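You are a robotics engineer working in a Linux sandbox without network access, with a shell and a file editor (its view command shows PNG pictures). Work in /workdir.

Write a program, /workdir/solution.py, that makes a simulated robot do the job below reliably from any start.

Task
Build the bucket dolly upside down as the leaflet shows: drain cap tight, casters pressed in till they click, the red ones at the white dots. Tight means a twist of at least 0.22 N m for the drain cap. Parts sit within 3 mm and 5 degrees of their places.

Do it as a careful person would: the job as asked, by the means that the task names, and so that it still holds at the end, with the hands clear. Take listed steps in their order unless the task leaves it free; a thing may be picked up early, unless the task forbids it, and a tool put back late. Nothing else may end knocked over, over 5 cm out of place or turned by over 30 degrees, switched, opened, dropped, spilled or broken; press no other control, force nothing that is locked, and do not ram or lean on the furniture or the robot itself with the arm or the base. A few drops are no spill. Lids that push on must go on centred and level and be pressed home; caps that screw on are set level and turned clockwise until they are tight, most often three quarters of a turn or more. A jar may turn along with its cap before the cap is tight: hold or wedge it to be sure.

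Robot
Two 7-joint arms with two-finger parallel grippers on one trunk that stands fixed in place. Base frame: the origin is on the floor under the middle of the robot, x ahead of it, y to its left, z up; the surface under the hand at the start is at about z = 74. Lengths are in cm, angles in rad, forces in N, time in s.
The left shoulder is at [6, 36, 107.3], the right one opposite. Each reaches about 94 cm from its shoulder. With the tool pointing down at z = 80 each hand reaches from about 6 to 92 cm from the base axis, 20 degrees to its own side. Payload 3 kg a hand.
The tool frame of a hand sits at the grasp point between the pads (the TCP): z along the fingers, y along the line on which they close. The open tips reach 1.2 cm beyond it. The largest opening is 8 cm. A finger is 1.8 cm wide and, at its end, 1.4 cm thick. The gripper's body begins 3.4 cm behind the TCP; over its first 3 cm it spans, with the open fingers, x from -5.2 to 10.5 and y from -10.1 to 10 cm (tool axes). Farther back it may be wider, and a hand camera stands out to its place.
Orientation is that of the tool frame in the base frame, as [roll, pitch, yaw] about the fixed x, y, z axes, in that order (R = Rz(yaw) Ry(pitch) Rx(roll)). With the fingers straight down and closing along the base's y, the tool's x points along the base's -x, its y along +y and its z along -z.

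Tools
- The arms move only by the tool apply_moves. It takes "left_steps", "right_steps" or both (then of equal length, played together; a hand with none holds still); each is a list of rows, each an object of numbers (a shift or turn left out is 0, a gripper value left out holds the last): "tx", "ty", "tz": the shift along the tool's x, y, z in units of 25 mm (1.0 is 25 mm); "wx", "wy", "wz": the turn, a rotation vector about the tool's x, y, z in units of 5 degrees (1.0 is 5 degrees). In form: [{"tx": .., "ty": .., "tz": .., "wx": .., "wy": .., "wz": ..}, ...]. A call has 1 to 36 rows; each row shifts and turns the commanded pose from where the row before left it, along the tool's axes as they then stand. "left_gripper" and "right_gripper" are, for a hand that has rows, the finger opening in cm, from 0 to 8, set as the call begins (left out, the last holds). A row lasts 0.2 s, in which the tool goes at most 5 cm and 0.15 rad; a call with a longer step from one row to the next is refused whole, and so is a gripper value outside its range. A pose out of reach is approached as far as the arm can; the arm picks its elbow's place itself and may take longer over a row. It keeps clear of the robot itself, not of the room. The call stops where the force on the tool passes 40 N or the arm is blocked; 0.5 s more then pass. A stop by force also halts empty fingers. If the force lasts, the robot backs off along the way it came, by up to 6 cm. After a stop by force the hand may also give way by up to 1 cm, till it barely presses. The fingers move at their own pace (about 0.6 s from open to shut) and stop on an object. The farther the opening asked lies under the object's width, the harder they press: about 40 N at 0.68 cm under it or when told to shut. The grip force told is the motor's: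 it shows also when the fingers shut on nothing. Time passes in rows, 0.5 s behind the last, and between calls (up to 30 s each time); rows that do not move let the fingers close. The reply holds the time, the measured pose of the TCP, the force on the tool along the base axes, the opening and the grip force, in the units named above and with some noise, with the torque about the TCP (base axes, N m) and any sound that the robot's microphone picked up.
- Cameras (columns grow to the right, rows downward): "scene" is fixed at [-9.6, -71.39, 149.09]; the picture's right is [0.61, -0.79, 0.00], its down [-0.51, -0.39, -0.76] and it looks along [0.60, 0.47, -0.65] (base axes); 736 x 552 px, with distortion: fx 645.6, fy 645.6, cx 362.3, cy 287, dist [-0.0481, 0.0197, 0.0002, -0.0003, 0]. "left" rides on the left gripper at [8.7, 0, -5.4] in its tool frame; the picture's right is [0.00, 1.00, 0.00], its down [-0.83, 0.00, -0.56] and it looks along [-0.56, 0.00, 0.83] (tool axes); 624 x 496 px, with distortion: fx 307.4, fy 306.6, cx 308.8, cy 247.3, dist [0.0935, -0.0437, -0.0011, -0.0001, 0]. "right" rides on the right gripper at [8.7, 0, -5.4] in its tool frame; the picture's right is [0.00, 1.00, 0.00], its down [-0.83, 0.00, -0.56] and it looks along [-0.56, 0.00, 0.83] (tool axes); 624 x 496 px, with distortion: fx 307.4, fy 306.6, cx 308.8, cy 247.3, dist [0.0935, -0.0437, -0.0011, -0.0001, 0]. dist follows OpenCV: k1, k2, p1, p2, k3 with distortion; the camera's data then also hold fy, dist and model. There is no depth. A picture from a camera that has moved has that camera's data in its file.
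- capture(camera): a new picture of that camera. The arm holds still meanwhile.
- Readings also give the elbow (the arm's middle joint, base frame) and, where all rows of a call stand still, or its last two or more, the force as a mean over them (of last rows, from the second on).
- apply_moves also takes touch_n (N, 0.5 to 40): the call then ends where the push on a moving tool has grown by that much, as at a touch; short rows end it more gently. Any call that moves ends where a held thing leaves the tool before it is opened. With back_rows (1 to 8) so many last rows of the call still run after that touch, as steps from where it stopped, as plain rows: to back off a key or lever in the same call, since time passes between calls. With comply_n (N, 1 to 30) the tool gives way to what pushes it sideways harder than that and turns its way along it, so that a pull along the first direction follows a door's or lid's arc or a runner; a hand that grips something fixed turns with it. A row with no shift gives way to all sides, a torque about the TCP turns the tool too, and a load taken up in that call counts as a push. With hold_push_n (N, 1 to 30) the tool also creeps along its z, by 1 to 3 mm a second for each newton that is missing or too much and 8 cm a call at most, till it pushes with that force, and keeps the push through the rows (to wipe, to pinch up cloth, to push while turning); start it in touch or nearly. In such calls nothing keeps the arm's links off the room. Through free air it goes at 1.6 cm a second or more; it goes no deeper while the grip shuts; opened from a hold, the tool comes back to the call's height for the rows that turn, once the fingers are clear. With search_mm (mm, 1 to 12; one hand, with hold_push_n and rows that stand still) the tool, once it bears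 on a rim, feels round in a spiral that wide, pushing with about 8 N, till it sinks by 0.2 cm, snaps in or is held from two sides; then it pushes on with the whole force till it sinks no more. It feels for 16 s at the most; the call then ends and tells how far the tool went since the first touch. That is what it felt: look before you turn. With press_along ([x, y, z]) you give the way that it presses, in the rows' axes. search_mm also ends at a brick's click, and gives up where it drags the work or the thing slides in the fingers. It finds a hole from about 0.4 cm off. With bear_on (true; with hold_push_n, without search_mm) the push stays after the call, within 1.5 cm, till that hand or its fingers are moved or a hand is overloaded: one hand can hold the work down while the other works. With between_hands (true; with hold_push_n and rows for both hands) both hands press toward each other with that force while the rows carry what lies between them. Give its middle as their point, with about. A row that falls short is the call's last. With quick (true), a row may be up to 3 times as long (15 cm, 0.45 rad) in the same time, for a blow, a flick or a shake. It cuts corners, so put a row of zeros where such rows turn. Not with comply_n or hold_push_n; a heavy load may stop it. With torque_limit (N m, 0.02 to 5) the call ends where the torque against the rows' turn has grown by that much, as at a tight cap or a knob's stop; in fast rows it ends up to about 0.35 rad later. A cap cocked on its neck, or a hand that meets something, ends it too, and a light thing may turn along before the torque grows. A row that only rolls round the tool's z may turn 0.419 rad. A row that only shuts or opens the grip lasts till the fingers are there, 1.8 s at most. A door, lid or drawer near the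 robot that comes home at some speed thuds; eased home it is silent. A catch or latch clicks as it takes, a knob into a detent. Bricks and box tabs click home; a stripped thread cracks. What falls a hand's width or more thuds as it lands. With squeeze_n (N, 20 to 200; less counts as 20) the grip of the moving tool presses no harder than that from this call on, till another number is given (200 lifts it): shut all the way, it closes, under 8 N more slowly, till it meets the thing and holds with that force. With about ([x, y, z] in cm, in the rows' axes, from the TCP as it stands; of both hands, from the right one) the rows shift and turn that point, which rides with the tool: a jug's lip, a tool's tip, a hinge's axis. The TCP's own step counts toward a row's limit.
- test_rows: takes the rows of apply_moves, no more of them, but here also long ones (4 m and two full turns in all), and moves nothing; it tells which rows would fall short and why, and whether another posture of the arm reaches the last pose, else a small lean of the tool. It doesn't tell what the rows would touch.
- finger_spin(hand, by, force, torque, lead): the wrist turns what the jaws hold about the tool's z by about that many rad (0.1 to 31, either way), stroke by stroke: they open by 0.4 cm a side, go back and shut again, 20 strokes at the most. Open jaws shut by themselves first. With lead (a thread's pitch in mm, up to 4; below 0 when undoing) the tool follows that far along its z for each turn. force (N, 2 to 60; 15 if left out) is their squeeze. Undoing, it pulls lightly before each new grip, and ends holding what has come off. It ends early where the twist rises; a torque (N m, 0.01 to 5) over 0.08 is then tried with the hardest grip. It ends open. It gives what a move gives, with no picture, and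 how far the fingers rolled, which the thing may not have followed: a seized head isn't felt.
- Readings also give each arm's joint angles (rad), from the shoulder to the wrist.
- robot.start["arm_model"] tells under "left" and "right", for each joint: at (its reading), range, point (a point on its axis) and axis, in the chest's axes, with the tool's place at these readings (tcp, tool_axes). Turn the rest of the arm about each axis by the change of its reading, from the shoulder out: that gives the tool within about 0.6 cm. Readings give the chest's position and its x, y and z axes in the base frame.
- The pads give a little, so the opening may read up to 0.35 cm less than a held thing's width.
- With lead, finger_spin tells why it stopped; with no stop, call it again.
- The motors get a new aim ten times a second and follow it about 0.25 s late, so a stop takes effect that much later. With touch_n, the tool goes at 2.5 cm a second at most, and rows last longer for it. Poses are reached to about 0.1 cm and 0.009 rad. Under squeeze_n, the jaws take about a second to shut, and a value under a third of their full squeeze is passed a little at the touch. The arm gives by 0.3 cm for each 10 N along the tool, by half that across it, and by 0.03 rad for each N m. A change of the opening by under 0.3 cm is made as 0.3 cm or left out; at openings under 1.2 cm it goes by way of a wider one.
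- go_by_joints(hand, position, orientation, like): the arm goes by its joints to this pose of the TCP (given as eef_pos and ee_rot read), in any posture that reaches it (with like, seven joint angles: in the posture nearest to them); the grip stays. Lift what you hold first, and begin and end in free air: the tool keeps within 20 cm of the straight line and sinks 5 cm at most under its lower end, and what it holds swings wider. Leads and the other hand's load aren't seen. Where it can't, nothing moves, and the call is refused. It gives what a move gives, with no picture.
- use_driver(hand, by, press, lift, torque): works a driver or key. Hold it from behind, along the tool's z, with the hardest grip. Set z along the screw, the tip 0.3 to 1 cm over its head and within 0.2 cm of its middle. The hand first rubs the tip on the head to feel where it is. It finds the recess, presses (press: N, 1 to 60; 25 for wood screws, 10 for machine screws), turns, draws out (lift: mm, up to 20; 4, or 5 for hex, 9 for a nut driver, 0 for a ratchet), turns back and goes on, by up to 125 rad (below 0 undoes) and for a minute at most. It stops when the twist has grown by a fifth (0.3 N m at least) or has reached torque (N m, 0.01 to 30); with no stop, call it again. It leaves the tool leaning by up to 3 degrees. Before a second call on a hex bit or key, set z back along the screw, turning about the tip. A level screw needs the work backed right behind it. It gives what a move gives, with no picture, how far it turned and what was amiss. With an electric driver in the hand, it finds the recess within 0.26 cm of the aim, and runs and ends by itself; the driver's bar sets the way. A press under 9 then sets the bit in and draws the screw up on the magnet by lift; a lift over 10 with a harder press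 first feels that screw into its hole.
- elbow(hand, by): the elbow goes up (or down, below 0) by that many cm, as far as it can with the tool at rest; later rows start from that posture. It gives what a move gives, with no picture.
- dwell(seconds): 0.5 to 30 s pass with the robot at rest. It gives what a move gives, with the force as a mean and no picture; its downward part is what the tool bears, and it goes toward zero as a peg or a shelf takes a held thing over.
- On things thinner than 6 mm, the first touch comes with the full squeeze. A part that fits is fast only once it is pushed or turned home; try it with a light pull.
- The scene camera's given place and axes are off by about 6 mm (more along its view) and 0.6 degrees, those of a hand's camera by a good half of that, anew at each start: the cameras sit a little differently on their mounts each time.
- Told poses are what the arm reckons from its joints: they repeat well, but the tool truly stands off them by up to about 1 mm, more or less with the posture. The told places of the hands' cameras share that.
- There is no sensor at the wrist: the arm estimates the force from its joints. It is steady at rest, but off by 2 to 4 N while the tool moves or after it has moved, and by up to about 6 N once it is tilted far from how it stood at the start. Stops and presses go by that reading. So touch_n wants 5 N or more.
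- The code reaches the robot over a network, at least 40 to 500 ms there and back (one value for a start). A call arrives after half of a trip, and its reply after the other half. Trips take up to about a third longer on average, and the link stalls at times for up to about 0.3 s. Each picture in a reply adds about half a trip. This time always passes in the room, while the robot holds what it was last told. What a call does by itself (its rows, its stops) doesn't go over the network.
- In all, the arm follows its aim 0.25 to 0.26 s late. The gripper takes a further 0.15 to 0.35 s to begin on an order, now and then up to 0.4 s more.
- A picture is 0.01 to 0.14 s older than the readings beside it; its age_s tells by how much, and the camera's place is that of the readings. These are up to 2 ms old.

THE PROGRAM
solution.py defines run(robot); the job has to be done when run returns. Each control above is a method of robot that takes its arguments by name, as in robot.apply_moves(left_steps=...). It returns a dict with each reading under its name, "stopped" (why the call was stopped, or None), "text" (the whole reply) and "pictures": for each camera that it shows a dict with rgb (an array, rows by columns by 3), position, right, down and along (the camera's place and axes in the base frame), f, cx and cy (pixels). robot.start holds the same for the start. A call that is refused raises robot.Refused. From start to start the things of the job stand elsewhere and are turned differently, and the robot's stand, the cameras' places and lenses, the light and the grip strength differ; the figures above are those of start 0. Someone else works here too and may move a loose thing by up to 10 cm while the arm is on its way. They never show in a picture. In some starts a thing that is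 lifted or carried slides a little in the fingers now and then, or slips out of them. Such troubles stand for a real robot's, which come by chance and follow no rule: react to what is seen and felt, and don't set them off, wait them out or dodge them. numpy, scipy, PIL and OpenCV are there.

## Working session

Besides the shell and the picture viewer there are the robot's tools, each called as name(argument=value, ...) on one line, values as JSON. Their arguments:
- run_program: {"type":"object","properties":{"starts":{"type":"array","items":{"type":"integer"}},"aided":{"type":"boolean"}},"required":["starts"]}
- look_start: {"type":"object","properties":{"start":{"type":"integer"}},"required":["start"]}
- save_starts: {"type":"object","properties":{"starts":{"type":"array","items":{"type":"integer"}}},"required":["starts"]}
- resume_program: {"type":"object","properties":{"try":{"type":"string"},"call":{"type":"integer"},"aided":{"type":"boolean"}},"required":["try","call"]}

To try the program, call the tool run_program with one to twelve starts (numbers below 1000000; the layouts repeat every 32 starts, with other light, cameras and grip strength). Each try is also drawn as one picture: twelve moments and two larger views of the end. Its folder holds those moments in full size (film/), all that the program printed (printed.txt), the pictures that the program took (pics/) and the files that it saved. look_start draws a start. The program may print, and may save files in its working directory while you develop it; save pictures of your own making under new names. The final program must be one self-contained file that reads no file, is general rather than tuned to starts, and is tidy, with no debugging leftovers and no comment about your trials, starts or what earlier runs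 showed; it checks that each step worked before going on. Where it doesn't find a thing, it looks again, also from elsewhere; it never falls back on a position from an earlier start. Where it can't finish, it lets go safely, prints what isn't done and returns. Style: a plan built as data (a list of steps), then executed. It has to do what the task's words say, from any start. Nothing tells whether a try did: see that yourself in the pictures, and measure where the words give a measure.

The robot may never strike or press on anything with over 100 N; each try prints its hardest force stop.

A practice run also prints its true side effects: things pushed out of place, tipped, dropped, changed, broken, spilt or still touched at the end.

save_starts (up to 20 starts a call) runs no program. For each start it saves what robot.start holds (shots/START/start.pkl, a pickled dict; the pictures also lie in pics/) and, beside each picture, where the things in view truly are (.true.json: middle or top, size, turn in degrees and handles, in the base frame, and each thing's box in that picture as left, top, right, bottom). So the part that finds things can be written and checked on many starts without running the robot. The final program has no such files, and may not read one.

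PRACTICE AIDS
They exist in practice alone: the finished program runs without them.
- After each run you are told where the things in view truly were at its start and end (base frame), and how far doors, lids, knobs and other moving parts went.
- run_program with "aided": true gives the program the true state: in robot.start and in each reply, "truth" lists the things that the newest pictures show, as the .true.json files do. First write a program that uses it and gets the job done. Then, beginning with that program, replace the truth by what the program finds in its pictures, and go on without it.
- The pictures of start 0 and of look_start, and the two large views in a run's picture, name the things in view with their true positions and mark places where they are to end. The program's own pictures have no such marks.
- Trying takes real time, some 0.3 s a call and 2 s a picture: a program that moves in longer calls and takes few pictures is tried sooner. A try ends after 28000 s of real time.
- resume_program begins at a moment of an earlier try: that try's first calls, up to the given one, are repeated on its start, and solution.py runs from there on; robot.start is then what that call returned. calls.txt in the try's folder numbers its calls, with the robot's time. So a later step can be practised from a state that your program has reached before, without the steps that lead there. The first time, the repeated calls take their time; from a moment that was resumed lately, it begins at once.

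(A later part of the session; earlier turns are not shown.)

View /workdir/tmp/scene_0.png

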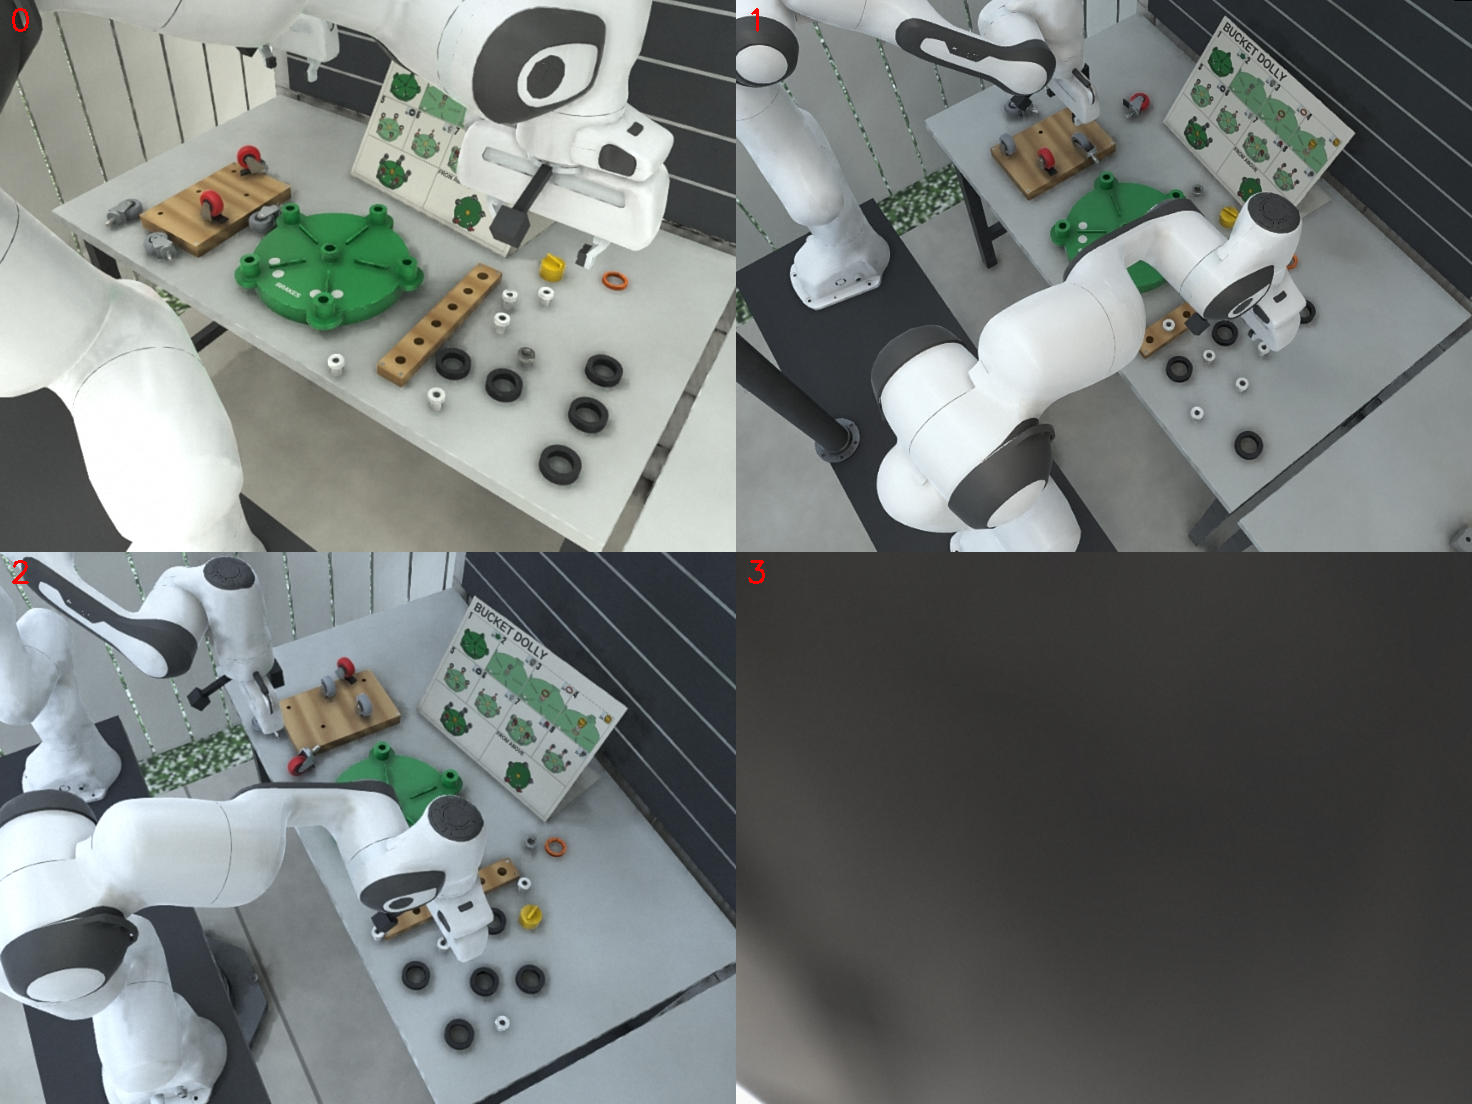

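View /workdir/tmp/scene_4.png

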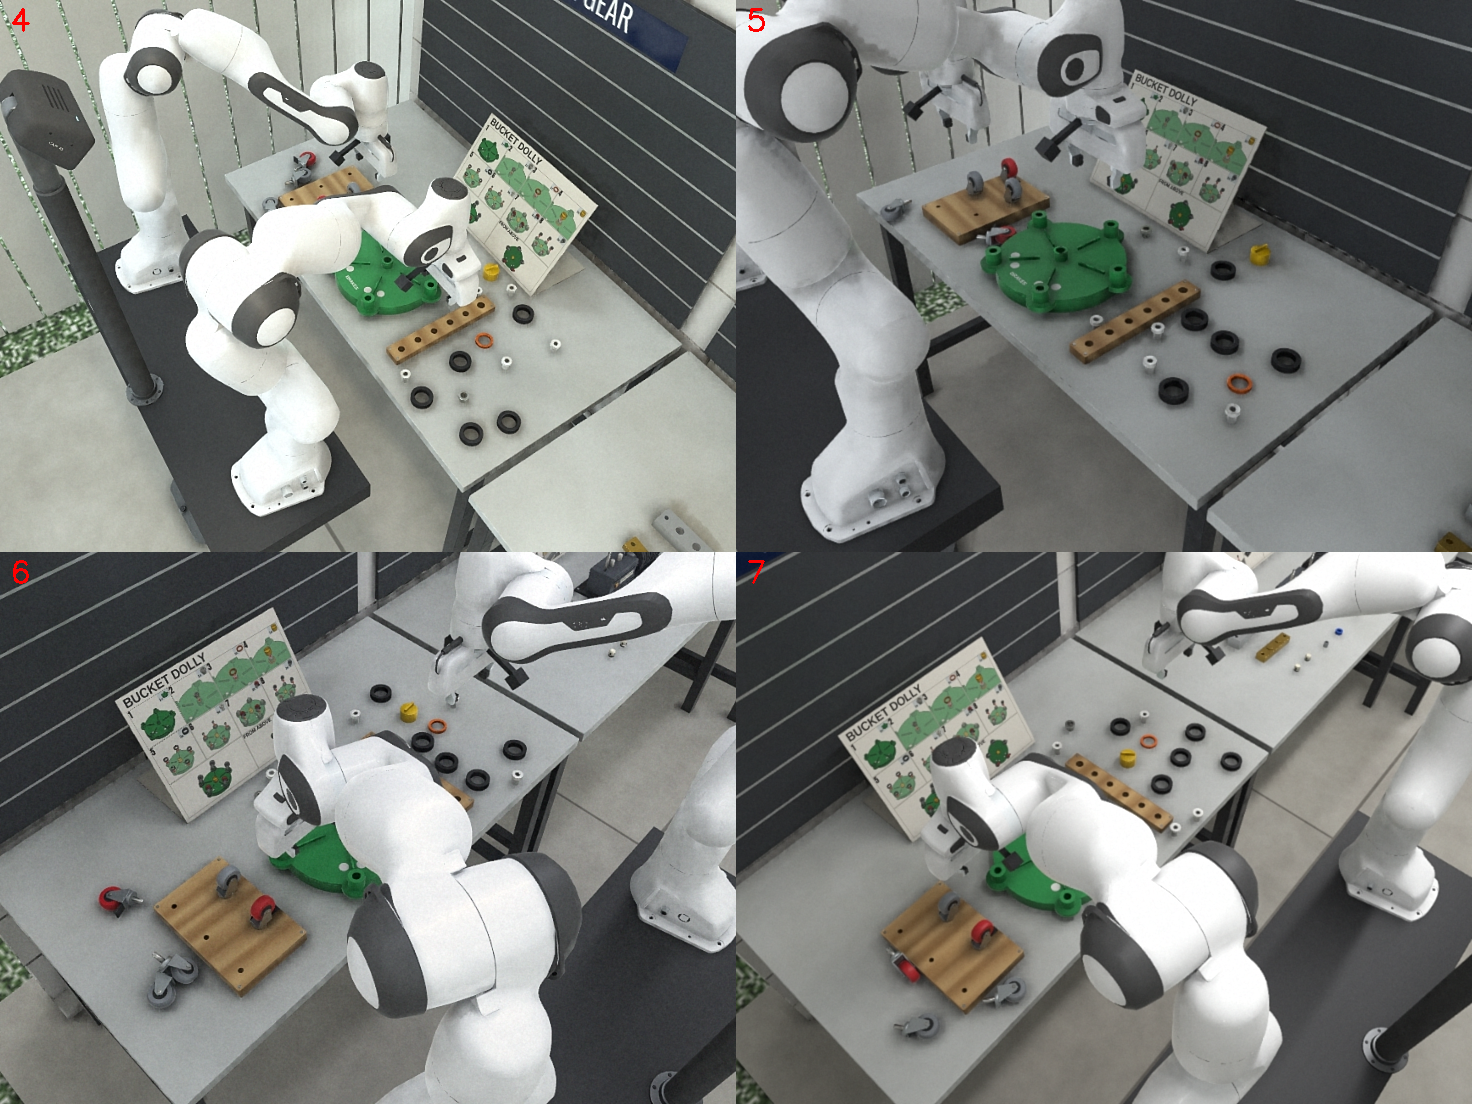

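```bash
cd /workdir; cat > tmp/tr.py <<'E'
import json,pickle,glob
for i in range(32):
    T={}
    for c in ['scene','left','right']:
        for t in json.load(open(f'shots/{i}/pics/000_{c}.true.json'))['things']:
            T[(t['name'],tuple(t['centre']))]=t
    d=pickle.load(open(f'shots/{i}/start.pkl','rb'))
    print('==',i,d['left_eef_pos'],d['right_eef_pos'],d['chest position'],d['pictures']['left']['f'],d['pictures']['right']['f'],d['pictures']['left']['rgb'].shape)
    for k in sorted(T):
        t=T[k]
        if t['name'] in('rubber bumper','caster sleeve') and t['tilt']<3 and abs(t['foot_top_z'][0]-74)<.15: continue
        print('   ',t['name'],t['centre'],t['size'],t['yaw'],t['tilt'],t['foot_top_z'],{a:b for a,b in t.items() if a not in('name','centre','size','yaw','tilt','foot_top_z','box')} or '')
E
python3 tmp/tr.py
```

```text
== 0 [68.25, 5.28, 105.18] [43.45, -53.37, 109.54] [0.01, 0.01, 107.3] 307.4 307.4 (496, 624, 3)
    braked caster [54.0, 14.9, 78.8] [6.1, 3.0, 8.9] -90.0 0 [74.4, 83.3] 
    braked caster [71.1, 21.8, 78.8] [6.1, 3.0, 8.9] 140.0 14 [73.7, 83.8] 
    drain gasket [86.5, -53.2, 74.4] [4.4, 4.4, 0.8] -100.0 0 [74.0, 74.8] 
    drain strainer [59.2, -49.3, 75.2] [2.7, 2.6, 2.3] 113.0 0 [74.0, 76.3] 
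    plain caster [42.5, 18.0, 75.5] [5.5, 3.0, 8.9] 151.0 91 [73.8, 77.1] 
    plain caster [45.5, 33.2, 75.5] [5.5, 3.0, 8.9] -65.0 91 [73.8, 77.1] 
== 1 [54.66, 21.55, 105.32] [50.72, -33.65, 107.24] [-0.01, -0.0, 107.27] 307.4 307.4 (496, 624, 3)
    braked caster [54.0, 29.9, 78.8] [6.1, 3.0, 8.9] -90.0 0 [74.4, 83.3] 
    braked caster [84.0, 34.8, 75.5] [6.1, 3.0, 8.9] 97.0 91 [73.8, 77.1] 
    caster sleeve [51.5, -19.5, 75.8] [2.5, 2.4, 3.0] -90.0 0 [74.3, 77.3] 
    drain gasket [84.3, -21.9, 74.4] [4.4, 4.4, 0.8] -152.0 0 [74.0, 74.8] 
    drain strainer [79.6, 4.4, 75.2] [2.7, 2.6, 2.3] 133.0 0 [74.0, 76.3] 
    plain caster [49.0, 39.2, 78.8] [5.5, 3.0, 8.9] -90.0 0 [74.4, 83.3] 
    plain caster [59.7, 50.9, 75.5] [5.5, 3.0, 8.9] -155.0 91 [73.8, 77.1] 
== 2 [40.78, 4.66, 109.37] [51.95, -41.3, 101.96] [-0.0, -0.01, 107.29] 307.4 307.4 (496, 624, 3)
    braked caster [51.2, 14.0, 76.8] [6.1, 3.0, 8.9] 8.0 102 [72.9, 80.7] 
    braked caster [70.6, 33.4, 78.3] [6.1, 3.0, 8.9] -73.0 5 [73.6, 83.1] 
    drain gasket [90.6, -28.9, 74.4] [4.4, 4.4, 0.8] 104.0 0 [74.0, 74.8] 
    drain strainer [85.7, -26.1, 75.2] [2.7, 2.6, 2.3] -177.0 0 [74.0, 76.3] 
    plain caster [47.2, 28.4, 75.5] [5.5, 3.0, 8.9] 180.0 91 [73.8, 77.1] 
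    plain caster [64.0, 29.2, 78.8] [5.5, 3.0, 8.9] -90.0 0 [74.4, 83.3] 
== 3 [48.25, 4.95, 100.66] [45.02, -38.91, 106.06] [0.01, 0.02, 107.29] 307.4 307.4 (496, 624, 3)
    braked caster [49.0, 24.9, 78.8] [6.1, 3.0, 8.9] -90.0 0 [74.4, 83.3] 
    braked caster [67.2, 42.0, 75.5] [6.1, 3.0, 8.9] -100.0 91 [73.8, 77.1] 
    drain cap [78.3, -38.4, 75.9] [4.2, 4.2, 3.8] 156.0 0 [74.0, 77.8] 
    drain gasket [83.2, -23.7, 74.4] [4.4, 4.4, 0.8] -88.0 0 [74.0, 74.8] 
    drain strainer [77.4, -20.4, 75.2] [2.7, 2.6, 2.3] -5.0 0 [74.0, 76.3] 
    plain caster [59.0, 25.2, 78.8] [5.5, 3.0, 8.9] -90.0 0 [74.4, 83.3] 
== 4 [55.67, 12.04, 101.82] [45.8, -30.15, 104.43] [0.01, -0.0, 107.29] 307.4 307.4 (496, 624, 3)
    braked caster [49.0, 24.9, 78.8] [6.1, 3.0, 8.9] -90.0 0 [74.4, 83.3] 
    braked caster [55.6, 49.4, 75.5] [6.1, 3.0, 8.9] 102.0 91 [73.8, 77.1] 
    drain gasket [61.1, -32.9, 74.4] [4.4, 4.4, 0.8] 77.0 0 [74.0, 74.8] 
    drain strainer [46.3, -43.4, 75.2] [2.7, 2.6, 2.3] 106.0 0 [74.0, 76.3] 
    plain caster [37.2, 36.6, 75.5] [5.5, 3.0, 8.9] 137.0 91 [73.8, 77.1] 
    plain caster [50.7, 44.0, 75.5] [5.5, 3.0, 8.9] 80.0 91 [73.8, 77.1] 
== 5 [47.83, 7.98, 103.81] [50.56, -31.46, 110.25] [-0.0, 0.02, 107.31] 307.4 307.4 (496, 624, 3)
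    braked caster [54.2, 7.9, 75.5] [6.1, 3.0, 8.9] 46.0 91 [73.8, 77.1] 
    braked caster [69.0, 23.9, 78.8] [6.1, 3.0, 8.9] -90.0 0 [74.4, 83.3] 
    drain gasket [61.4, -58.9, 74.4] [4.4, 4.4, 0.8] 44.0 0 [74.0, 74.8] 
    drain strainer [81.1, -13.1, 75.2] [2.7, 2.6, 2.3] -67.0 0 [74.0, 76.3] 
    plain caster [41.9, 32.9, 75.5] [5.5, 3.0, 8.9] -89.0 91 [73.8, 77.1] 
    plain caster [59.0, 24.2, 78.8] [5.5, 3.0, 8.9] -90.0 0 [74.4, 83.3] 
== 6 [52.72, 16.14, 101.4] [51.03, -21.64, 110.89] [0.02, 0.0, 107.28] 307.4 307.4 (496, 624, 3)
    braked caster [59.0, 24.9, 78.8] [6.1, 3.0, 8.9] -90.0 0 [74.4, 83.3] 
    braked caster [83.6, 42.0, 75.5] [6.1, 3.0, 8.9] 113.0 91 [73.8, 77.1] 
    drain gasket [70.1, -40.2, 74.4] [4.4, 4.4, 0.8] -92.0 0 [74.0, 74.8] 
    drain strainer [83.5, 4.7, 75.2] [2.7, 2.6, 2.3] 150.0 0 [74.0, 76.3] 
    plain caster [62.4, 46.7, 75.5] [5.5, 3.0, 8.9] -161.0 92 [73.8, 77.1] 
    plain caster [63.4, 43.1, 77.2] [5.5, 3.0, 8.9] -62.0 120 [72.8, 81.7] 
== 7 [61.42, 28.99, 100.86] [61.25, -29.26, 108.15] [0.0, 0.0, 107.31] 307.4 307.4 (496, 624, 3)
    braked caster [59.0, 34.9, 78.8] [6.1, 3.0, 8.9] -90.0 0 [74.4, 83.3] 
    braked caster [67.6, 50.2, 76.8] [6.1, 3.0, 8.9] 0.0 102 [72.9, 80.7] 
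    drain gasket [68.8, -33.1, 74.4] [4.4, 4.4, 0.8] -159.0 0 [74.0, 74.8] 
    drain strainer [87.6, -23.1, 75.2] [2.7, 2.6, 2.3] 115.0 0 [74.0, 76.3] 
    plain caster [48.1, 40.1, 75.5] [5.5, 3.0, 8.9] -40.0 91 [73.8, 77.1] 
    plain caster [56.2, 56.3, 75.5] [5.5, 3.0, 8.9] -62.0 91 [73.8, 77.1] 
== 8 [53.13, 19.92, 109.1] [56.86, -26.64, 101.33] [0.01, -0.0, 107.3] 307.4 307.4 (496, 624, 3)
    braked caster [52.4, 21.6, 75.5] [6.1, 3.0, 8.9] 98.0 91 [73.8, 77.1] 
    braked caster [77.8, 50.1, 75.5] [6.1, 3.0, 8.9] 39.0 91 [73.8, 77.1] 
    drain gasket [64.8, -46.7, 74.4] [4.4, 4.4, 0.8] 89.0 0 [74.0, 74.8] 
    drain strainer [87.6, -35.3, 75.2] [2.7, 2.6, 2.3] 104.0 0 [74.0, 76.3] 
    plain caster [45.7, 43.2, 75.5] [5.5, 3.0, 8.9] -125.0 91 [73.8, 77.1] 
    plain caster [55.9, 49.9, 75.5] [5.5, 3.0, 8.9] 158.0 91 [73.8, 77.1] 
== 9 [66.51, 12.29, 100.3] [54.14, -41.22, 101.43] [0.01, 0.0, 107.29] 307.4 307.4 (496, 624, 3)
    braked caster [54.0, 19.9, 78.8] [6.1, 3.0, 8.9] -90.0 0 [74.4, 83.3] 
    braked caster [77.4, 26.5, 75.5] [6.1, 3.0, 8.9] -1.0 91 [73.8, 77.1] 
    drain gasket [79.7, -22.9, 74.4] [4.4, 4.4, 0.8] 168.0 0 [74.0, 74.8] 
    drain strainer [82.7, -41.6, 75.2] [2.7, 2.6, 2.3] 76.0 0 [74.0, 76.3] 
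    plain caster [50.4, 43.0, 75.5] [5.5, 3.0, 8.9] -106.0 91 [73.8, 77.1] 
    plain caster [58.9, 43.4, 75.5] [5.5, 3.0, 8.9] 142.0 91 [73.8, 77.1] 
== 10 [40.87, 4.24, 107.96] [43.04, -35.76, 104.83] [-0.0, -0.01, 107.31] 307.4 307.4 (496, 624, 3)
    braked caster [64.6, 13.1, 75.5] [6.1, 3.0, 8.9] 145.0 91 [73.8, 77.1] 
    braked caster [85.9, 30.3, 75.5] [6.1, 3.0, 8.9] -178.0 91 [73.8, 77.1] 
    drain gasket [89.4, -38.4, 74.4] [4.4, 4.4, 0.8] 178.0 0 [74.0, 74.8] 
    drain strainer [92.6, -47.6, 75.2] [2.7, 2.6, 2.3] 145.0 0 [74.0, 76.3] 
    plain caster [56.0, 26.7, 78.3] [5.5, 3.0, 8.9] -4.0 8 [73.5, 83.1] 
    plain caster [69.0, 29.2, 78.8] [5.5, 3.0, 8.9] -90.0 0 [74.4, 83.3] 
== 11 [59.06, 12.45, 106.37] [45.28, -31.28, 108.55] [-0.01, -0.0, 107.29] 307.4 307.4 (496, 624, 3)
    braked caster [59.0, 24.9, 78.8] [6.1, 3.0, 8.9] -90.0 0 [74.4, 83.3] 
    braked caster [90.6, 34.0, 75.5] [6.1, 3.0, 8.9] 168.0 91 [73.8, 77.1] 
    drain gasket [66.8, -41.0, 74.4] [4.4, 4.4, 0.8] -113.0 0 [74.0, 74.8] 
    drain strainer [65.6, -38.1, 75.2] [2.7, 2.6, 2.3] -77.0 0 [74.0, 76.3] 
    plain caster [56.1, 46.0, 75.5] [5.5, 3.0, 8.9] -148.0 91 [73.8, 77.1] 
    plain caster [68.5, 34.7, 78.3] [5.5, 3.0, 8.9] 147.0 91 [76.6, 79.9] 
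== 12 [63.04, 19.76, 104.7] [58.35, -25.29, 103.03] [0.01, -0.01, 107.28] 307.4 307.4 (496, 624, 3)
    braked caster [54.0, 29.9, 78.8] [6.1, 3.0, 8.9] -90.0 0 [74.4, 83.3] 
    braked caster [66.9, 42.6, 78.8] [6.1, 3.0, 8.9] -91.0 14 [73.7, 83.8] 
    drain gasket [64.1, -35.8, 74.4] [4.4, 4.4, 0.8] 92.0 0 [74.0, 74.8] 
    drain strainer [73.8, -25.5, 75.2] [2.7, 2.6, 2.3] -109.0 0 [74.0, 76.3] 
    plain caster [44.3, 44.2, 75.5] [5.5, 3.0, 8.9] -95.0 91 [73.8, 77.1] 
    plain caster [57.9, 48.4, 75.5] [5.5, 3.0, 8.9] 62.0 91 [73.8, 77.1] 
== 13 [40.87, 3.82, 107.05] [28.34, -71.56, 100.61] [0.01, -0.02, 107.29] 307.4 307.4 (496, 624, 3)
    braked caster [61.5, 12.4, 75.5] [6.1, 3.0, 8.9] 149.0 91 [73.8, 77.1] 
    braked caster [87.4, 28.0, 75.5] [6.1, 3.0, 8.9] -135.0 91 [73.8, 77.1] 
    drain gasket [89.0, -28.5, 74.4] [4.4, 4.4, 0.8] -72.0 0 [74.0, 74.8] 
    drain strainer [89.4, -19.2, 75.2] [2.7, 2.6, 2.3] -94.0 0 [74.0, 76.3] 
    plain caster [67.1, 40.4, 75.5] [5.5, 3.0, 8.9] -120.0 91 [73.8, 77.1] 
    plain caster [69.0, 29.2, 78.8] [5.5, 3.0, 8.9] -90.0 0 [74.4, 83.3] 
== 14 [55.28, 15.0, 106.25] [47.1, -28.88, 107.49] [0.02, -0.0, 107.3] 307.4 307.4 (496, 624, 3)
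    braked caster [59.0, 24.9, 78.8] [6.1, 3.0, 8.9] -90.0 0 [74.4, 83.3] 
    braked caster [84.9, 24.1, 75.5] [6.1, 3.0, 8.9] 157.0 91 [73.8, 77.1] 
    drain gasket [56.0, -38.7, 74.4] [4.4, 4.4, 0.8] -137.0 0 [74.0, 74.8] 
    drain strainer [86.7, -13.3, 75.2] [2.7, 2.6, 2.3] -171.0 0 [74.0, 76.3] 
    plain caster [52.0, 42.4, 75.5] [5.5, 3.0, 8.9] 47.0 91 [73.8, 77.1] 
    plain caster [64.0, 34.2, 78.8] [5.5, 3.0, 8.9] -90.0 0 [74.4, 83.3] 
== 15 [67.45, 12.12, 103.29] [29.6, -70.72, 99.96] [-0.0, 0.01, 107.3] 307.4 307.4 (496, 624, 3)
    braked caster [58.1, 12.7, 75.5] [6.1, 3.0, 8.9] -126.0 91 [73.8, 77.1] 
    braked caster [63.8, 45.9, 75.5] [6.1, 3.0, 8.9] -69.0 91 [73.8, 77.1] 
    drain gasket [79.8, -55.4, 74.4] [4.4, 4.4, 0.8] -151.0 0 [74.0, 74.8] 
    drain strainer [64.5, -35.5, 75.2] [2.7, 2.6, 2.3] -139.0 0 [74.0, 76.3] 
    plain caster [46.3, 30.9, 75.5] [5.5, 3.0, 8.9] 148.0 91 [73.8, 77.1] 
    plain caster [64.0, 29.2, 78.8] [5.5, 3.0, 8.9] -90.0 0 [74.4, 83.3] 
== 16 [61.05, 16.46, 107.59] [47.59, -22.03, 103.2] [-0.0, -0.0, 107.31] 307.4 307.4 (496, 624, 3)
    braked caster [64.0, 24.9, 78.8] [6.1, 3.0, 8.9] -90.0 0 [74.4, 83.3] 
    braked caster [88.8, 31.8, 75.5] [6.1, 3.0, 8.9] -157.0 91 [73.8, 77.1] 
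    drain gasket [54.0, -52.8, 74.4] [4.4, 4.4, 0.8] 66.0 0 [74.0, 74.8] 
    drain strainer [89.1, -8.3, 75.2] [2.7, 2.6, 2.3] -103.0 0 [74.0, 76.3] 
    plain caster [51.5, 44.7, 75.5] [5.5, 3.0, 8.9] 57.0 91 [73.8, 77.1] 
    plain caster [67.4, 48.1, 75.5] [5.5, 3.0, 8.9] 87.0 91 [73.8, 77.1] 
== 17 [51.04, 10.78, 100.97] [41.61, -32.73, 106.87] [0.02, -0.0, 107.28] 307.4 307.4 (496, 624, 3)
    braked caster [50.7, 12.9, 75.5] [6.1, 3.0, 8.9] 129.0 91 [73.8, 77.1] 
    braked caster [73.9, 39.1, 75.5] [6.1, 3.0, 8.9] -155.0 91 [73.8, 77.1] 
    drain gasket [81.0, -45.1, 74.4] [4.4, 4.4, 0.8] 158.0 0 [74.0, 74.8] 
    drain strainer [81.2, -33.3, 75.2] [2.7, 2.6, 2.3] -127.0 0 [74.0, 76.3] 
    plain caster [41.7, 29.1, 75.5] [5.5, 3.0, 8.9] -41.0 91 [73.8, 77.1] 
    plain caster [58.1, 33.6, 78.3] [5.5, 3.0, 8.9] -109.0 8 [73.5, 83.1] 
== 18 [50.44, 10.93, 104.18] [54.93, -32.42, 110.48] [0.03, 0.0, 107.3] 307.4 307.4 (496, 624, 3)
    braked caster [50.6, 17.2, 75.5] [6.1, 3.0, 8.9] 50.0 91 [73.8, 77.1] 
    braked caster [63.9, 38.3, 78.3] [6.1, 3.0, 8.9] -88.0 5 [73.6, 83.0] 
    drain gasket [68.3, -36.8, 74.4] [4.4, 4.4, 0.8] -105.0 0 [74.0, 74.8] 
    drain strainer [58.4, -40.3, 75.2] [2.7, 2.6, 2.3] 94.0 0 [74.0, 76.3] 
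    plain caster [39.2, 35.8, 75.5] [5.5, 3.0, 8.9] -32.0 91 [73.8, 77.1] 
    plain caster [52.0, 38.6, 78.3] [5.5, 3.0, 8.9] -77.0 8 [73.5, 83.1] 
== 19 [67.01, 1.01, 104.13] [54.93, -42.38, 105.23] [0.0, 0.0, 107.29] 307.4 307.4 (496, 624, 3)
    braked caster [54.0, 14.9, 78.8] [6.1, 3.0, 8.9] -90.0 0 [74.4, 83.3] 
    braked caster [79.1, 12.2, 75.5] [6.1, 3.0, 8.9] 76.0 91 [73.8, 77.1] 
    caster sleeve [56.5, -34.5, 75.8] [2.5, 2.4, 3.0] -90.0 0 [74.3, 77.3] 
    drain gasket [51.5, -43.3, 74.4] [4.4, 4.4, 0.8] -2.0 0 [74.0, 74.8] 
    drain strainer [73.4, -53.3, 75.2] [2.7, 2.6, 2.3] 71.0 0 [74.0, 76.3] 
    plain caster [51.7, 33.4, 75.5] [5.5, 3.0, 8.9] 59.0 91 [73.8, 77.1] 
    plain caster [65.2, 35.5, 75.5] [5.5, 3.0, 8.9] -162.0 91 [73.8, 77.1] 
== 20 [58.61, 14.38, 103.41] [53.75, -34.7, 108.23] [0.01, 0.02, 107.3] 307.4 307.4 (496, 624, 3)
    braked caster [60.4, 13.1, 75.5] [6.1, 3.0, 8.9] -99.0 91 [73.8, 77.1] 
    braked caster [81.8, 34.0, 75.5] [6.1, 3.0, 8.9] -76.0 91 [73.8, 77.1] 
    drain gasket [88.7, -47.1, 74.4] [4.4, 4.4, 0.8] 158.0 0 [74.0, 74.8] 
    drain strainer [84.3, -20.1, 75.2] [2.7, 2.6, 2.3] 166.0 0 [74.0, 76.3] 
    plain caster [54.3, 31.3, 78.4] [5.5, 3.0, 8.9] -104.0 55 [73.6, 83.2] 
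    plain caster [64.0, 29.2, 78.8] [5.5, 3.0, 8.9] -90.0 0 [74.4, 83.3] 
== 21 [48.47, 2.41, 109.04] [53.56, -37.81, 110.77] [-0.02, 0.01, 107.27] 307.4 307.4 (496, 624, 3)
    braked caster [54.0, 19.9, 78.8] [6.1, 3.0, 8.9] -90.0 0 [74.4, 83.3] 
    braked caster [69.0, 28.9, 78.8] [6.1, 3.0, 8.9] -90.0 0 [74.4, 83.3] 
    drain gasket [65.5, -39.2, 74.4] [4.4, 4.4, 0.8] 65.0 0 [74.0, 74.8] 
    drain strainer [81.1, -36.4, 75.2] [2.7, 2.6, 2.3] 113.0 0 [74.0, 76.3] 
    plain caster [40.5, 27.1, 75.5] [5.5, 3.0, 8.9] 68.0 91 [73.8, 77.1] 
    plain caster [63.8, 46.0, 75.5] [5.5, 3.0, 8.9] 48.0 91 [73.8, 77.1] 
== 22 [47.02, 26.2, 107.1] [61.32, -18.69, 110.93] [0.0, 0.0, 107.3] 307.4 307.4 (496, 624, 3)
    braked caster [50.0, 31.1, 78.3] [6.1, 3.0, 8.9] 83.0 6 [73.6, 83.1] 
    braked caster [70.0, 39.3, 75.5] [6.1, 3.0, 8.9] 129.0 91 [73.8, 77.1] 
    drain gasket [60.0, -22.9, 74.4] [4.4, 4.4, 0.8] -81.0 0 [74.0, 74.8] 
    drain strainer [71.6, -30.3, 75.2] [2.7, 2.6, 2.3] -41.0 0 [74.0, 76.3] 
    plain caster [35.7, 46.1, 75.5] [5.5, 3.0, 8.9] 142.0 91 [73.8, 77.1] 
    plain caster [58.7, 54.8, 75.5] [5.5, 3.0, 8.9] 37.0 91 [73.8, 77.1] 
== 23 [62.21, 16.8, 105.15] [45.24, -25.91, 106.5] [-0.02, -0.01, 107.32] 307.4 307.4 (496, 624, 3)
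    braked caster [49.0, 29.9, 78.8] [6.1, 3.0, 8.9] -90.0 0 [74.4, 83.3] 
    braked caster [72.3, 34.4, 75.5] [6.1, 3.0, 8.9] 174.0 91 [73.8, 77.1] 
    drain gasket [43.6, -25.7, 74.4] [4.4, 4.4, 0.8] -144.0 0 [74.0, 74.8] 
    drain strainer [74.1, 6.1, 75.2] [2.7, 2.6, 2.3] -158.0 0 [74.0, 76.3] 
    plain caster [41.1, 48.7, 75.5] [5.5, 3.0, 8.9] 151.0 91 [73.8, 77.1] 
    plain caster [54.0, 39.2, 78.8] [5.5, 3.0, 8.9] -90.0 0 [74.4, 83.3] 
== 24 [58.3, 15.99, 100.84] [62.63, -26.32, 108.19] [-0.01, 0.01, 107.3] 307.4 307.4 (496, 624, 3)
    braked caster [53.2, 18.2, 75.5] [6.1, 3.0, 8.9] 33.0 91 [73.8, 77.1] 
    braked caster [73.7, 38.1, 75.5] [6.1, 3.0, 8.9] -176.0 91 [73.8, 77.1] 
    drain gasket [76.2, -40.3, 74.4] [4.4, 4.4, 0.8] -107.0 0 [74.0, 74.8] 
    drain strainer [54.1, -20.5, 75.2] [2.7, 2.6, 2.3] 171.0 0 [74.0, 76.3] 
    plain caster [41.4, 44.7, 75.5] [5.5, 3.0, 8.9] 24.0 91 [73.8, 77.1] 
    plain caster [58.4, 45.9, 75.5] [5.5, 3.0, 8.9] 64.0 91 [73.8, 77.1] 
== 25 [55.47, 10.2, 107.95] [42.83, -34.64, 106.35] [-0.0, 0.01, 107.29] 307.4 307.4 (496, 624, 3)
    braked caster [61.4, 6.8, 75.5] [6.1, 3.0, 8.9] 94.0 91 [73.8, 77.1] 
    braked caster [77.0, 16.3, 78.3] [6.1, 3.0, 8.9] -158.0 5 [73.6, 83.0] 
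    drain gasket [71.0, -51.0, 74.4] [4.4, 4.4, 0.8] -90.0 0 [74.0, 74.8] 
    drain strainer [69.8, -55.9, 75.2] [2.7, 2.6, 2.3] 137.0 0 [74.0, 76.3] 
    plain caster [50.7, 37.1, 75.5] [5.5, 3.0, 8.9] 11.0 91 [73.8, 77.1] 
    plain caster [67.7, 31.3, 75.5] [5.5, 3.0, 8.9] -105.0 91 [73.8, 77.1] 
== 26 [54.66, 21.7, 105.76] [59.77, -31.59, 103.99] [0.01, -0.02, 107.3] 307.4 307.4 (496, 624, 3)
    braked caster [64.0, 29.9, 78.8] [6.1, 3.0, 8.9] -90.0 0 [74.4, 83.3] 
    braked caster [88.1, 20.1, 75.5] [6.1, 3.0, 8.9] -180.0 91 [73.8, 77.1] 
    drain gasket [68.9, -43.3, 74.4] [4.4, 4.4, 0.8] 134.0 0 [74.0, 74.8] 
    drain strainer [73.6, -28.8, 75.2] [2.7, 2.6, 2.3] 12.0 0 [74.0, 76.3] 
    plain caster [56.0, 51.0, 75.5] [5.5, 3.0, 8.9] -139.0 91 [73.8, 77.1] 
    plain caster [68.2, 50.6, 75.5] [5.5, 3.0, 8.9] 34.0 91 [73.8, 77.1] 
== 27 [55.42, 10.76, 102.5] [53.97, -33.79, 109.97] [-0.01, -0.02, 107.3] 307.4 307.4 (496, 624, 3)
    braked caster [49.0, 24.9, 78.8] [6.1, 3.0, 8.9] -90.0 0 [74.4, 83.3] 
    braked caster [78.6, 37.8, 75.5] [6.1, 3.0, 8.9] 74.0 91 [73.8, 77.1] 
    drain gasket [71.0, -37.0, 74.4] [4.4, 4.4, 0.8] 55.0 0 [74.0, 74.8] 
    drain strainer [59.1, -41.4, 75.2] [2.7, 2.6, 2.3] -36.0 0 [74.0, 76.3] 
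    plain caster [46.8, 44.9, 75.5] [5.5, 3.0, 8.9] -111.0 91 [73.8, 77.1] 
    plain caster [54.0, 34.2, 78.8] [5.5, 3.0, 8.9] -90.0 0 [74.4, 83.3] 
== 28 [57.97, 11.83, 101.46] [51.35, -31.15, 100.6] [0.01, -0.0, 107.32] 307.4 307.4 (496, 624, 3)
    braked caster [54.0, 29.9, 78.8] [6.1, 3.0, 8.9] -90.0 0 [74.4, 83.3] 
    braked caster [78.2, 44.6, 75.5] [6.1, 3.0, 8.9] -74.0 91 [73.8, 77.1] 
    caster sleeve [51.5, -19.5, 75.8] [2.5, 2.4, 3.0] -90.0 0 [74.3, 77.3] 
    drain gasket [83.4, -12.1, 74.4] [4.4, 4.4, 0.8] 175.0 0 [74.0, 74.8] 
    drain strainer [65.5, -39.1, 75.2] [2.7, 2.6, 2.3] -121.0 0 [74.0, 76.3] 
    plain caster [43.9, 42.4, 75.5] [5.5, 3.0, 8.9] -49.0 91 [73.8, 77.1] 
    plain caster [59.8, 50.1, 75.5] [5.5, 3.0, 8.9] 96.0 91 [73.8, 77.1] 
== 29 [64.31, 1.91, 107.06] [44.47, -34.14, 105.74] [-0.0, 0.01, 107.29] 307.4 307.4 (496, 624, 3)
    braked caster [49.3, 13.5, 76.3] [6.1, 3.0, 8.9] 70.0 100 [72.8, 79.7] 
    braked caster [70.4, 26.9, 78.8] [6.1, 3.0, 8.9] -177.0 14 [73.7, 83.8] 
    drain gasket [53.1, -40.0, 74.4] [4.4, 4.4, 0.8] -118.0 0 [74.0, 74.8] 
    drain strainer [65.0, -38.1, 75.2] [2.7, 2.6, 2.3] -119.0 0 [74.0, 76.3] 
    plain caster [43.7, 32.5, 75.5] [5.5, 3.0, 8.9] -22.0 91 [73.8, 77.1] 
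    plain caster [59.0, 29.2, 78.8] [5.5, 3.0, 8.9] -90.0 0 [74.4, 83.3] 
== 30 [48.13, 5.89, 102.89] [47.65, -41.08, 104.04] [-0.0, 0.0, 107.3] 307.4 307.4 (496, 624, 3)
    braked caster [59.0, 19.9, 78.8] [6.1, 3.0, 8.9] -90.0 0 [74.4, 83.3] 
    braked caster [84.4, 22.0, 75.5] [6.1, 3.0, 8.9] -1.0 91 [73.8, 77.1] 
    drain gasket [49.8, -39.6, 74.4] [4.4, 4.4, 0.8] 180.0 0 [74.0, 74.8] 
    drain strainer [83.7, -12.7, 75.2] [2.7, 2.6, 2.3] 164.0 0 [74.0, 76.3] 
    plain caster [53.5, 40.9, 75.5] [5.5, 3.0, 8.9] 83.0 91 [73.8, 77.1] 
    plain caster [66.8, 37.6, 75.5] [5.5, 3.0, 8.9] -71.0 91 [73.8, 77.1] 
== 31 [53.96, 16.09, 106.75] [51.86, -21.56, 107.57] [-0.0, 0.01, 107.31] 307.4 307.4 (496, 624, 3)
    braked caster [54.0, 23.4, 75.5] [6.1, 3.0, 8.9] 34.0 91 [73.8, 77.1] 
    braked caster [74.7, 38.2, 76.2] [6.1, 3.0, 8.9] -109.0 107 [73.2, 79.1] 
    drain gasket [75.0, -38.2, 74.4] [4.4, 4.4, 0.8] -75.0 0 [74.0, 74.8] 
    drain strainer [80.1, 17.5, 75.2] [2.7, 2.6, 2.3] 114.0 0 [74.0, 76.3] 
    plain caster [46.5, 36.4, 78.4] [5.5, 3.0, 8.9] 40.0 55 [73.6, 83.2] 
    plain caster [59.0, 39.2, 78.8] [5.5, 3.0, 8.9] -90.0 0 [74.4, 83.3] 
```

```bash
cd /workdir; cat > lib0.py <<'E'
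import numpy as np, pickle, time
from scipy.spatial.transform import Rotation as Rot
DOWN=np.diag([-1.,1,-1])
def Rz(a): return Rot.from_rotvec([0,0,a]).as_matrix()
def Ry(a): return Rot.from_rotvec([0,a,0]).as_matrix()
def Rx(a): return Rot.from_rotvec([a,0,0]).as_matrix()
class B:
    def __init__(s,robot):
        s.r=robot; s.last=robot.start; s.shots=[]
    def pose(s,h):
        return np.array(s.last[h+'_eef_pos'],float),Rot.from_euler('xyz',s.last[h+'_ee_rot']).as_matrix()
    def rows(s,p,R,p1,R1,step=4.5,ang=0.14):
        rv=Rot.from_matrix(R.T@R1).as_rotvec()
        n=int(max(1,np.ceil(np.linalg.norm(p1-p)/step),np.ceil(np.linalg.norm(rv)/ang)))
        out=[];Rc=R.copy();d=(p1-p)/n;w=rv/n
        for i in range(n):
            t=Rc.T@d/2.5;ww=np.degrees(w)/5
            out.append(dict(tx=t[0],ty=t[1],tz=t[2],wx=ww[0],wy=ww[1],wz=ww[2]))
            Rc=Rc@Rot.from_rotvec(w).as_matrix()
        return [{k:float(v) for k,v in r.items()} for r in out]
    def go(s,h,p1,R1=None,grip=None,step=4.5,ang=0.14,pad=0,**kw):
        p,R=s.pose(h)
        if R1 is None:R1=R
        p1=np.array(p1,float)
        rows=s.rows(p,R,p1,R1,step,ang)+[{}]*pad
        for i in range(0,len(rows),36):
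            a={h+'_steps':rows[i:i+36]}
            if grip is not None:a[h+'_gripper']=grip
            s.last=s.r.apply_moves(**a,**kw)
            if s.last['stopped']:break
        p,R=s.pose(h)
        print(h,'t',s.last['time'],'at',p,'err',np.round(p-p1,2),np.round(np.degrees(Rot.from_matrix(R@R1.T).as_rotvec()),2),'F',s.last[h+'_ft_force'],'w',s.last[h+'_gripper_width'],s.last[h+'_grip_force'],s.last['stopped'],list(s.last.get('pictures',{})))
        return s.last
    def shot(s,h,tag=''):
        r=s.r.capture(camera=h)
        pic=r['pictures'][h]
        s.shots.append(dict(pic=pic,tag=tag,hand=h,read={k:v for k,v in s.last.items() if k!='pictures'},truth=r.get('truth')))
        return pic
    def save(s,n='shots.pkl'):
        pickle.dump(s.shots,open(n,'wb'))
E
cat lib0.py > solution.py; cat >> solution.py <<'E'
def run(robot):
    b=B(robot)
    print(robot.start.get('truth'))
    print(b.go('right',[45,-50,110],DOWN)['text'])
    b.go('left',[60,0,105],DOWN)
    r=robot.capture(camera='left'); print(r.keys(), r['text'])
    for y in (2,-8,-18):
        b.go('left',[72,y,103],Ry(-0.3)@DOWN); b.shot('left')
    for y,z in ((4,101),(-6,101),(-16,101)):
        b.go('left',[82,y,z],Ry(-0.3)@DOWN); b.shot('left')
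    for y,z in ((4,92),(-6,92),(-16,92)):
        b.go('left',[80,y,z],Ry(-0.3)@DOWN); b.shot('left')
    b.go('left',[60,-8,100],DOWN); b.shot('left')
    b.go('left',[55,-8,100],Ry(0.55)@DOWN); b.shot('left')
    b.go('left',[55,-8,90],DOWN); b.shot('left')
    b.save()
E
```

```text
(no output)
```

run_program(starts=[0], aided=true)

```text
start 0: the program ran to its end; ended at 25 s after 27 calls; force stops 0; side effects: none; picture: runs/003_start0/film.png
truly, at the start (base frame, cm): rubber bumper middle [64.4, -59.9, 74.8], turned 141.0 degrees; caster sleeve middle [63.2, -42.7, 75.5], turned 51.0 degrees; rubber bumper middle [52.6, -49.1, 74.8], turned 168.0 degrees; caster sleeve middle [73.4, -45.6, 75.5], turned 144.0 degrees; rubber bumper middle [51.7, -40.8, 74.8], turned -10.0 degrees; caster sleeve middle [43.5, -42.9, 75.5], turned -46.0 degrees; rubber bumper middle [44.9, -61.7, 74.8], turned -59.0 degrees; caster sleeve middle [39.9, -27.3, 75.5], turned 163.0 degrees; rubber bumper middle [55.0, -61.4, 74.8], turned -62.0 degrees; caster sleeve middle [69.1, -41.0, 75.5], turned 92.0 degrees; drain strainer middle [59.2, -49.3, 75.2], turned 113.0 degrees; drain gasket middle [86.5, -53.2, 74.4], turned -100.0 degrees; plain caster middle [42.5, 18.0, 75.5], turned 151.0 degrees; plain caster middle [45.5, 33.2, 75.5], turned -65.0 degrees; braked caster middle [54.0, 14.9, 78.8], turned -90.0 degrees; braked caster middle [71.1, 21.8, 78.8], turned 140.0 degrees
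truly, at the end (base frame, cm): rubber bumper middle [64.4, -59.9, 74.8], turned 141.0 degrees; caster sleeve middle [63.2, -42.7, 75.5], turned 51.0 degrees; rubber bumper middle [52.6, -49.1, 74.8], turned 168.0 degrees; caster sleeve middle [73.4, -45.6, 75.5], turned 144.0 degrees; rubber bumper middle [51.7, -40.8, 74.8], turned -10.0 degrees; caster sleeve middle [43.5, -42.9, 75.5], turned -46.0 degrees; rubber bumper middle [44.9, -61.7, 74.8], turned -59.0 degrees; caster sleeve middle [39.9, -27.3, 75.5], turned 163.0 degrees; rubber bumper middle [55.0, -61.4, 74.8], turned -62.0 degrees; caster sleeve middle [69.1, -41.0, 75.5], turned 92.0 degrees; drain strainer middle [59.2, -49.3, 75.2], turned 113.0 degrees; drain gasket middle [86.5, -53.2, 74.4], turned -100.0 degrees; plain caster middle [42.5, 18.0, 75.5], turned 151.0 degrees; plain caster middle [45.5, 33.2, 75.5], turned -65.0 degrees; braked caster middle [54.0, 14.9, 78.8], turned -90.0 degrees; braked caster middle [71.1, 21.8, 78.8], turned 140.0 degrees
t': 14, 'foot_top_z': [73.7, 83.8]}]
right t 1.3 at [ 44.97 -50.01 109.94] err [-0.03 -0.01 -0.06] [0.02 0.   0.02] F [-1.5, -1.2, 0.0] w 8.0 0.0 None []
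time: 1.3
left_eef_pos: [68.25, 5.26, 105.17]
left_ee_rot: [3.141, 0.0, 3.142]
left_ft_force: [0.1, 0.0, 0.0]
left_moment: [0.03, -0.02, 0.02]
left_gripper_width: 8.0
left_grip_force: 0.0
left_joint angles: [0.353, 0.478, 0.134, 1.456, -0.065, 1.213, 0.496]
left_elbow: [26.11, 27.39, 131.6]
right_eef_pos: [44.97, -50.01, 109.94]
right_ee_rot: [-3.142, 0.0, 3.142]
right_ft_force: [-1.5, -1.2, 0.0]
right_moment: [0.18, -0.25, -0.01]
right_gripper_width: 8.0
right_grip_force: 0.0
right_joint angles: [-0.372, -0.429, 0.024, 2.438, 0.012, 1.133, -0.354]
right_elbow: [0.79, -33.81, 139.48]
right joints allow a turn about the tool's z of: [3.316, -4.189]
chest position: [0.01, 0.01, 107.3]
chest axes: [[1.0, 0.0, 0.0], [0.0, 1.0, 0.0], [0.0, 0.0, 1.0]]
left t 2.6 at [5.9970e+01 2.0000e-02 1.0501e+02] err [-0.03  0.02  0.01] [ 0.03 -0.11  0.09] F [1.3, -0.1, 0.7] w 8.0 0.1 None []
dict_keys(['stopped', 'text', 'taken', 'truth', 'pictures']) taken
left t 4.2 at [ 72.01   2.01 102.91] err [ 0.01  0.01 -0.09] [-0.2   0.4   0.03] F [0.4, -0.2, 1.1] w 8.0 0.1 None []
left t 5.7 at [ 72.    -7.91 103.07] err [0.   0.09 0.07] [ 0.09 -0.11  0.05] F [0.0, 1.9, 0.3] w 8.0 0.1 None []
left t 8.2 at [ 71.89 -16.05 103.03] err [-0.11  1.95  0.03] [-0.09 -0.23 -0.  ] F [-0.9, 0.0, 0.4] w 8.0 0.0 None []
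left t 11.4 at [ 82.04   3.78 100.99] err [ 0.04 -0.22 -0.01] [-0.09 -0.11 -0.  ] F [-0.6, 0.7, 1.3] w 8.0 0.1 None []
left t 13.1 at [ 81.96  -2.06 101.  ] err [-0.04  3.94  0.  ] [-0.02 -0.11 -0.38] F [0.3, 0.6, 1.3] w 8.0 0.2 None []
left t 14.3 at [ 81.71  -2.33 100.91] err [-0.29 13.67 -0.09] [ 0.02 -0.   -0.37] F [-0.1, 0.1, 0.5] w 8.0 0.0 None []
left t 16.2 at [79.98  4.05 92.  ] err [-0.02  0.05  0.  ] [0.03 0.   0.04] F [0.8, -0.1, 2.0] w 8.0 0.1 None []
left t 17.9 at [80.07 -6.01 92.05] err [ 0.07 -0.01  0.05] [0.2  0.11 0.15] F [-0.3, 1.1, 1.0] w 8.0 0.1 None []
left t 19.1 at [79.94 -7.16 91.93] err [-0.06  8.84 -0.07] [-0.03  0.   -0.03] F [0.7, 0.9, 1.4] w 8.0 0.1 None []
left t 21.6 at [ 59.99  -8.09 100.11] err [-0.01 -0.09  0.11] [-0.32 -0.06  0.09] F [0.8, 0.9, 0.4] w 8.0 0.0 None []
left t 23.4 at [55.03 -7.99 99.98] err [ 0.03  0.01 -0.02] [ 0.52  0.   -0.11] F [2.0, -0.8, 1.1] w 8.0 0.0 None []
left t 25.1 at [55.07 -7.95 90.06] err [0.07 0.05 0.06] [-0.21  0.4   0.49] F [0.7, 0.3, 0.9] w 8.0 0.2 None []
```

```bash
cd /workdir; ls runs/003_start0 runs/003_start0/pics; cat runs/003_start0/calls.txt | head -8; python3 -c "
import pickle,cv2,numpy as np
S=pickle.load(open('runs/003_start0/shots.pkl','rb'))
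ims=[cv2.rotate(s['pic']['rgb'][:,:,::-1],cv2.ROTATE_180) for s in S]
cv2.imwrite('tmp/a.png',np.vstack([np.hstack([ims[1],ims[4]]),np.hstack([ims[7],ims[10]])]))
print([t['name'] for t in S[10]['truth']])
"
```

```text
runs/003_start0:
calls.txt
film
film.png
pics
printed.txt
shots.pkl
solution.py

runs/003_start0/pics:
000_left.json
000_left.png
000_right.json
000_right.png
000_scene.json
000_scene.png
003_left.json
003_left.png
005_left.json
005_left.png
008_left.json
008_left.png
010_left.json
010_left.png
013_left.json
013_left.png
015_left.json
015_left.png
017_left.json
017_left.png
019_left.json
019_left.png
022_left.json
022_left.png
024_left.json
024_left.png
026_left.json
026_left.png
029_left.json
029_left.png
031_left.json
031_left.png
1 1.3 s apply_moves
2 2.6 s apply_moves
3 2.7 s capture
4 4.2 s apply_moves
5 4.3 s capture
6 5.7 s apply_moves
7 5.8 s capture
8 8.2 s apply_moves
['rubber bumper', 'caster sleeve', 'rubber bumper', 'caster sleeve', 'rubber bumper', 'caster sleeve', 'rubber bumper', 'caster sleeve', 'rubber bumper', 'caster sleeve', 'drain strainer', 'drain gasket', 'plain caster', 'plain caster', 'braked caster', 'braked caster']
```

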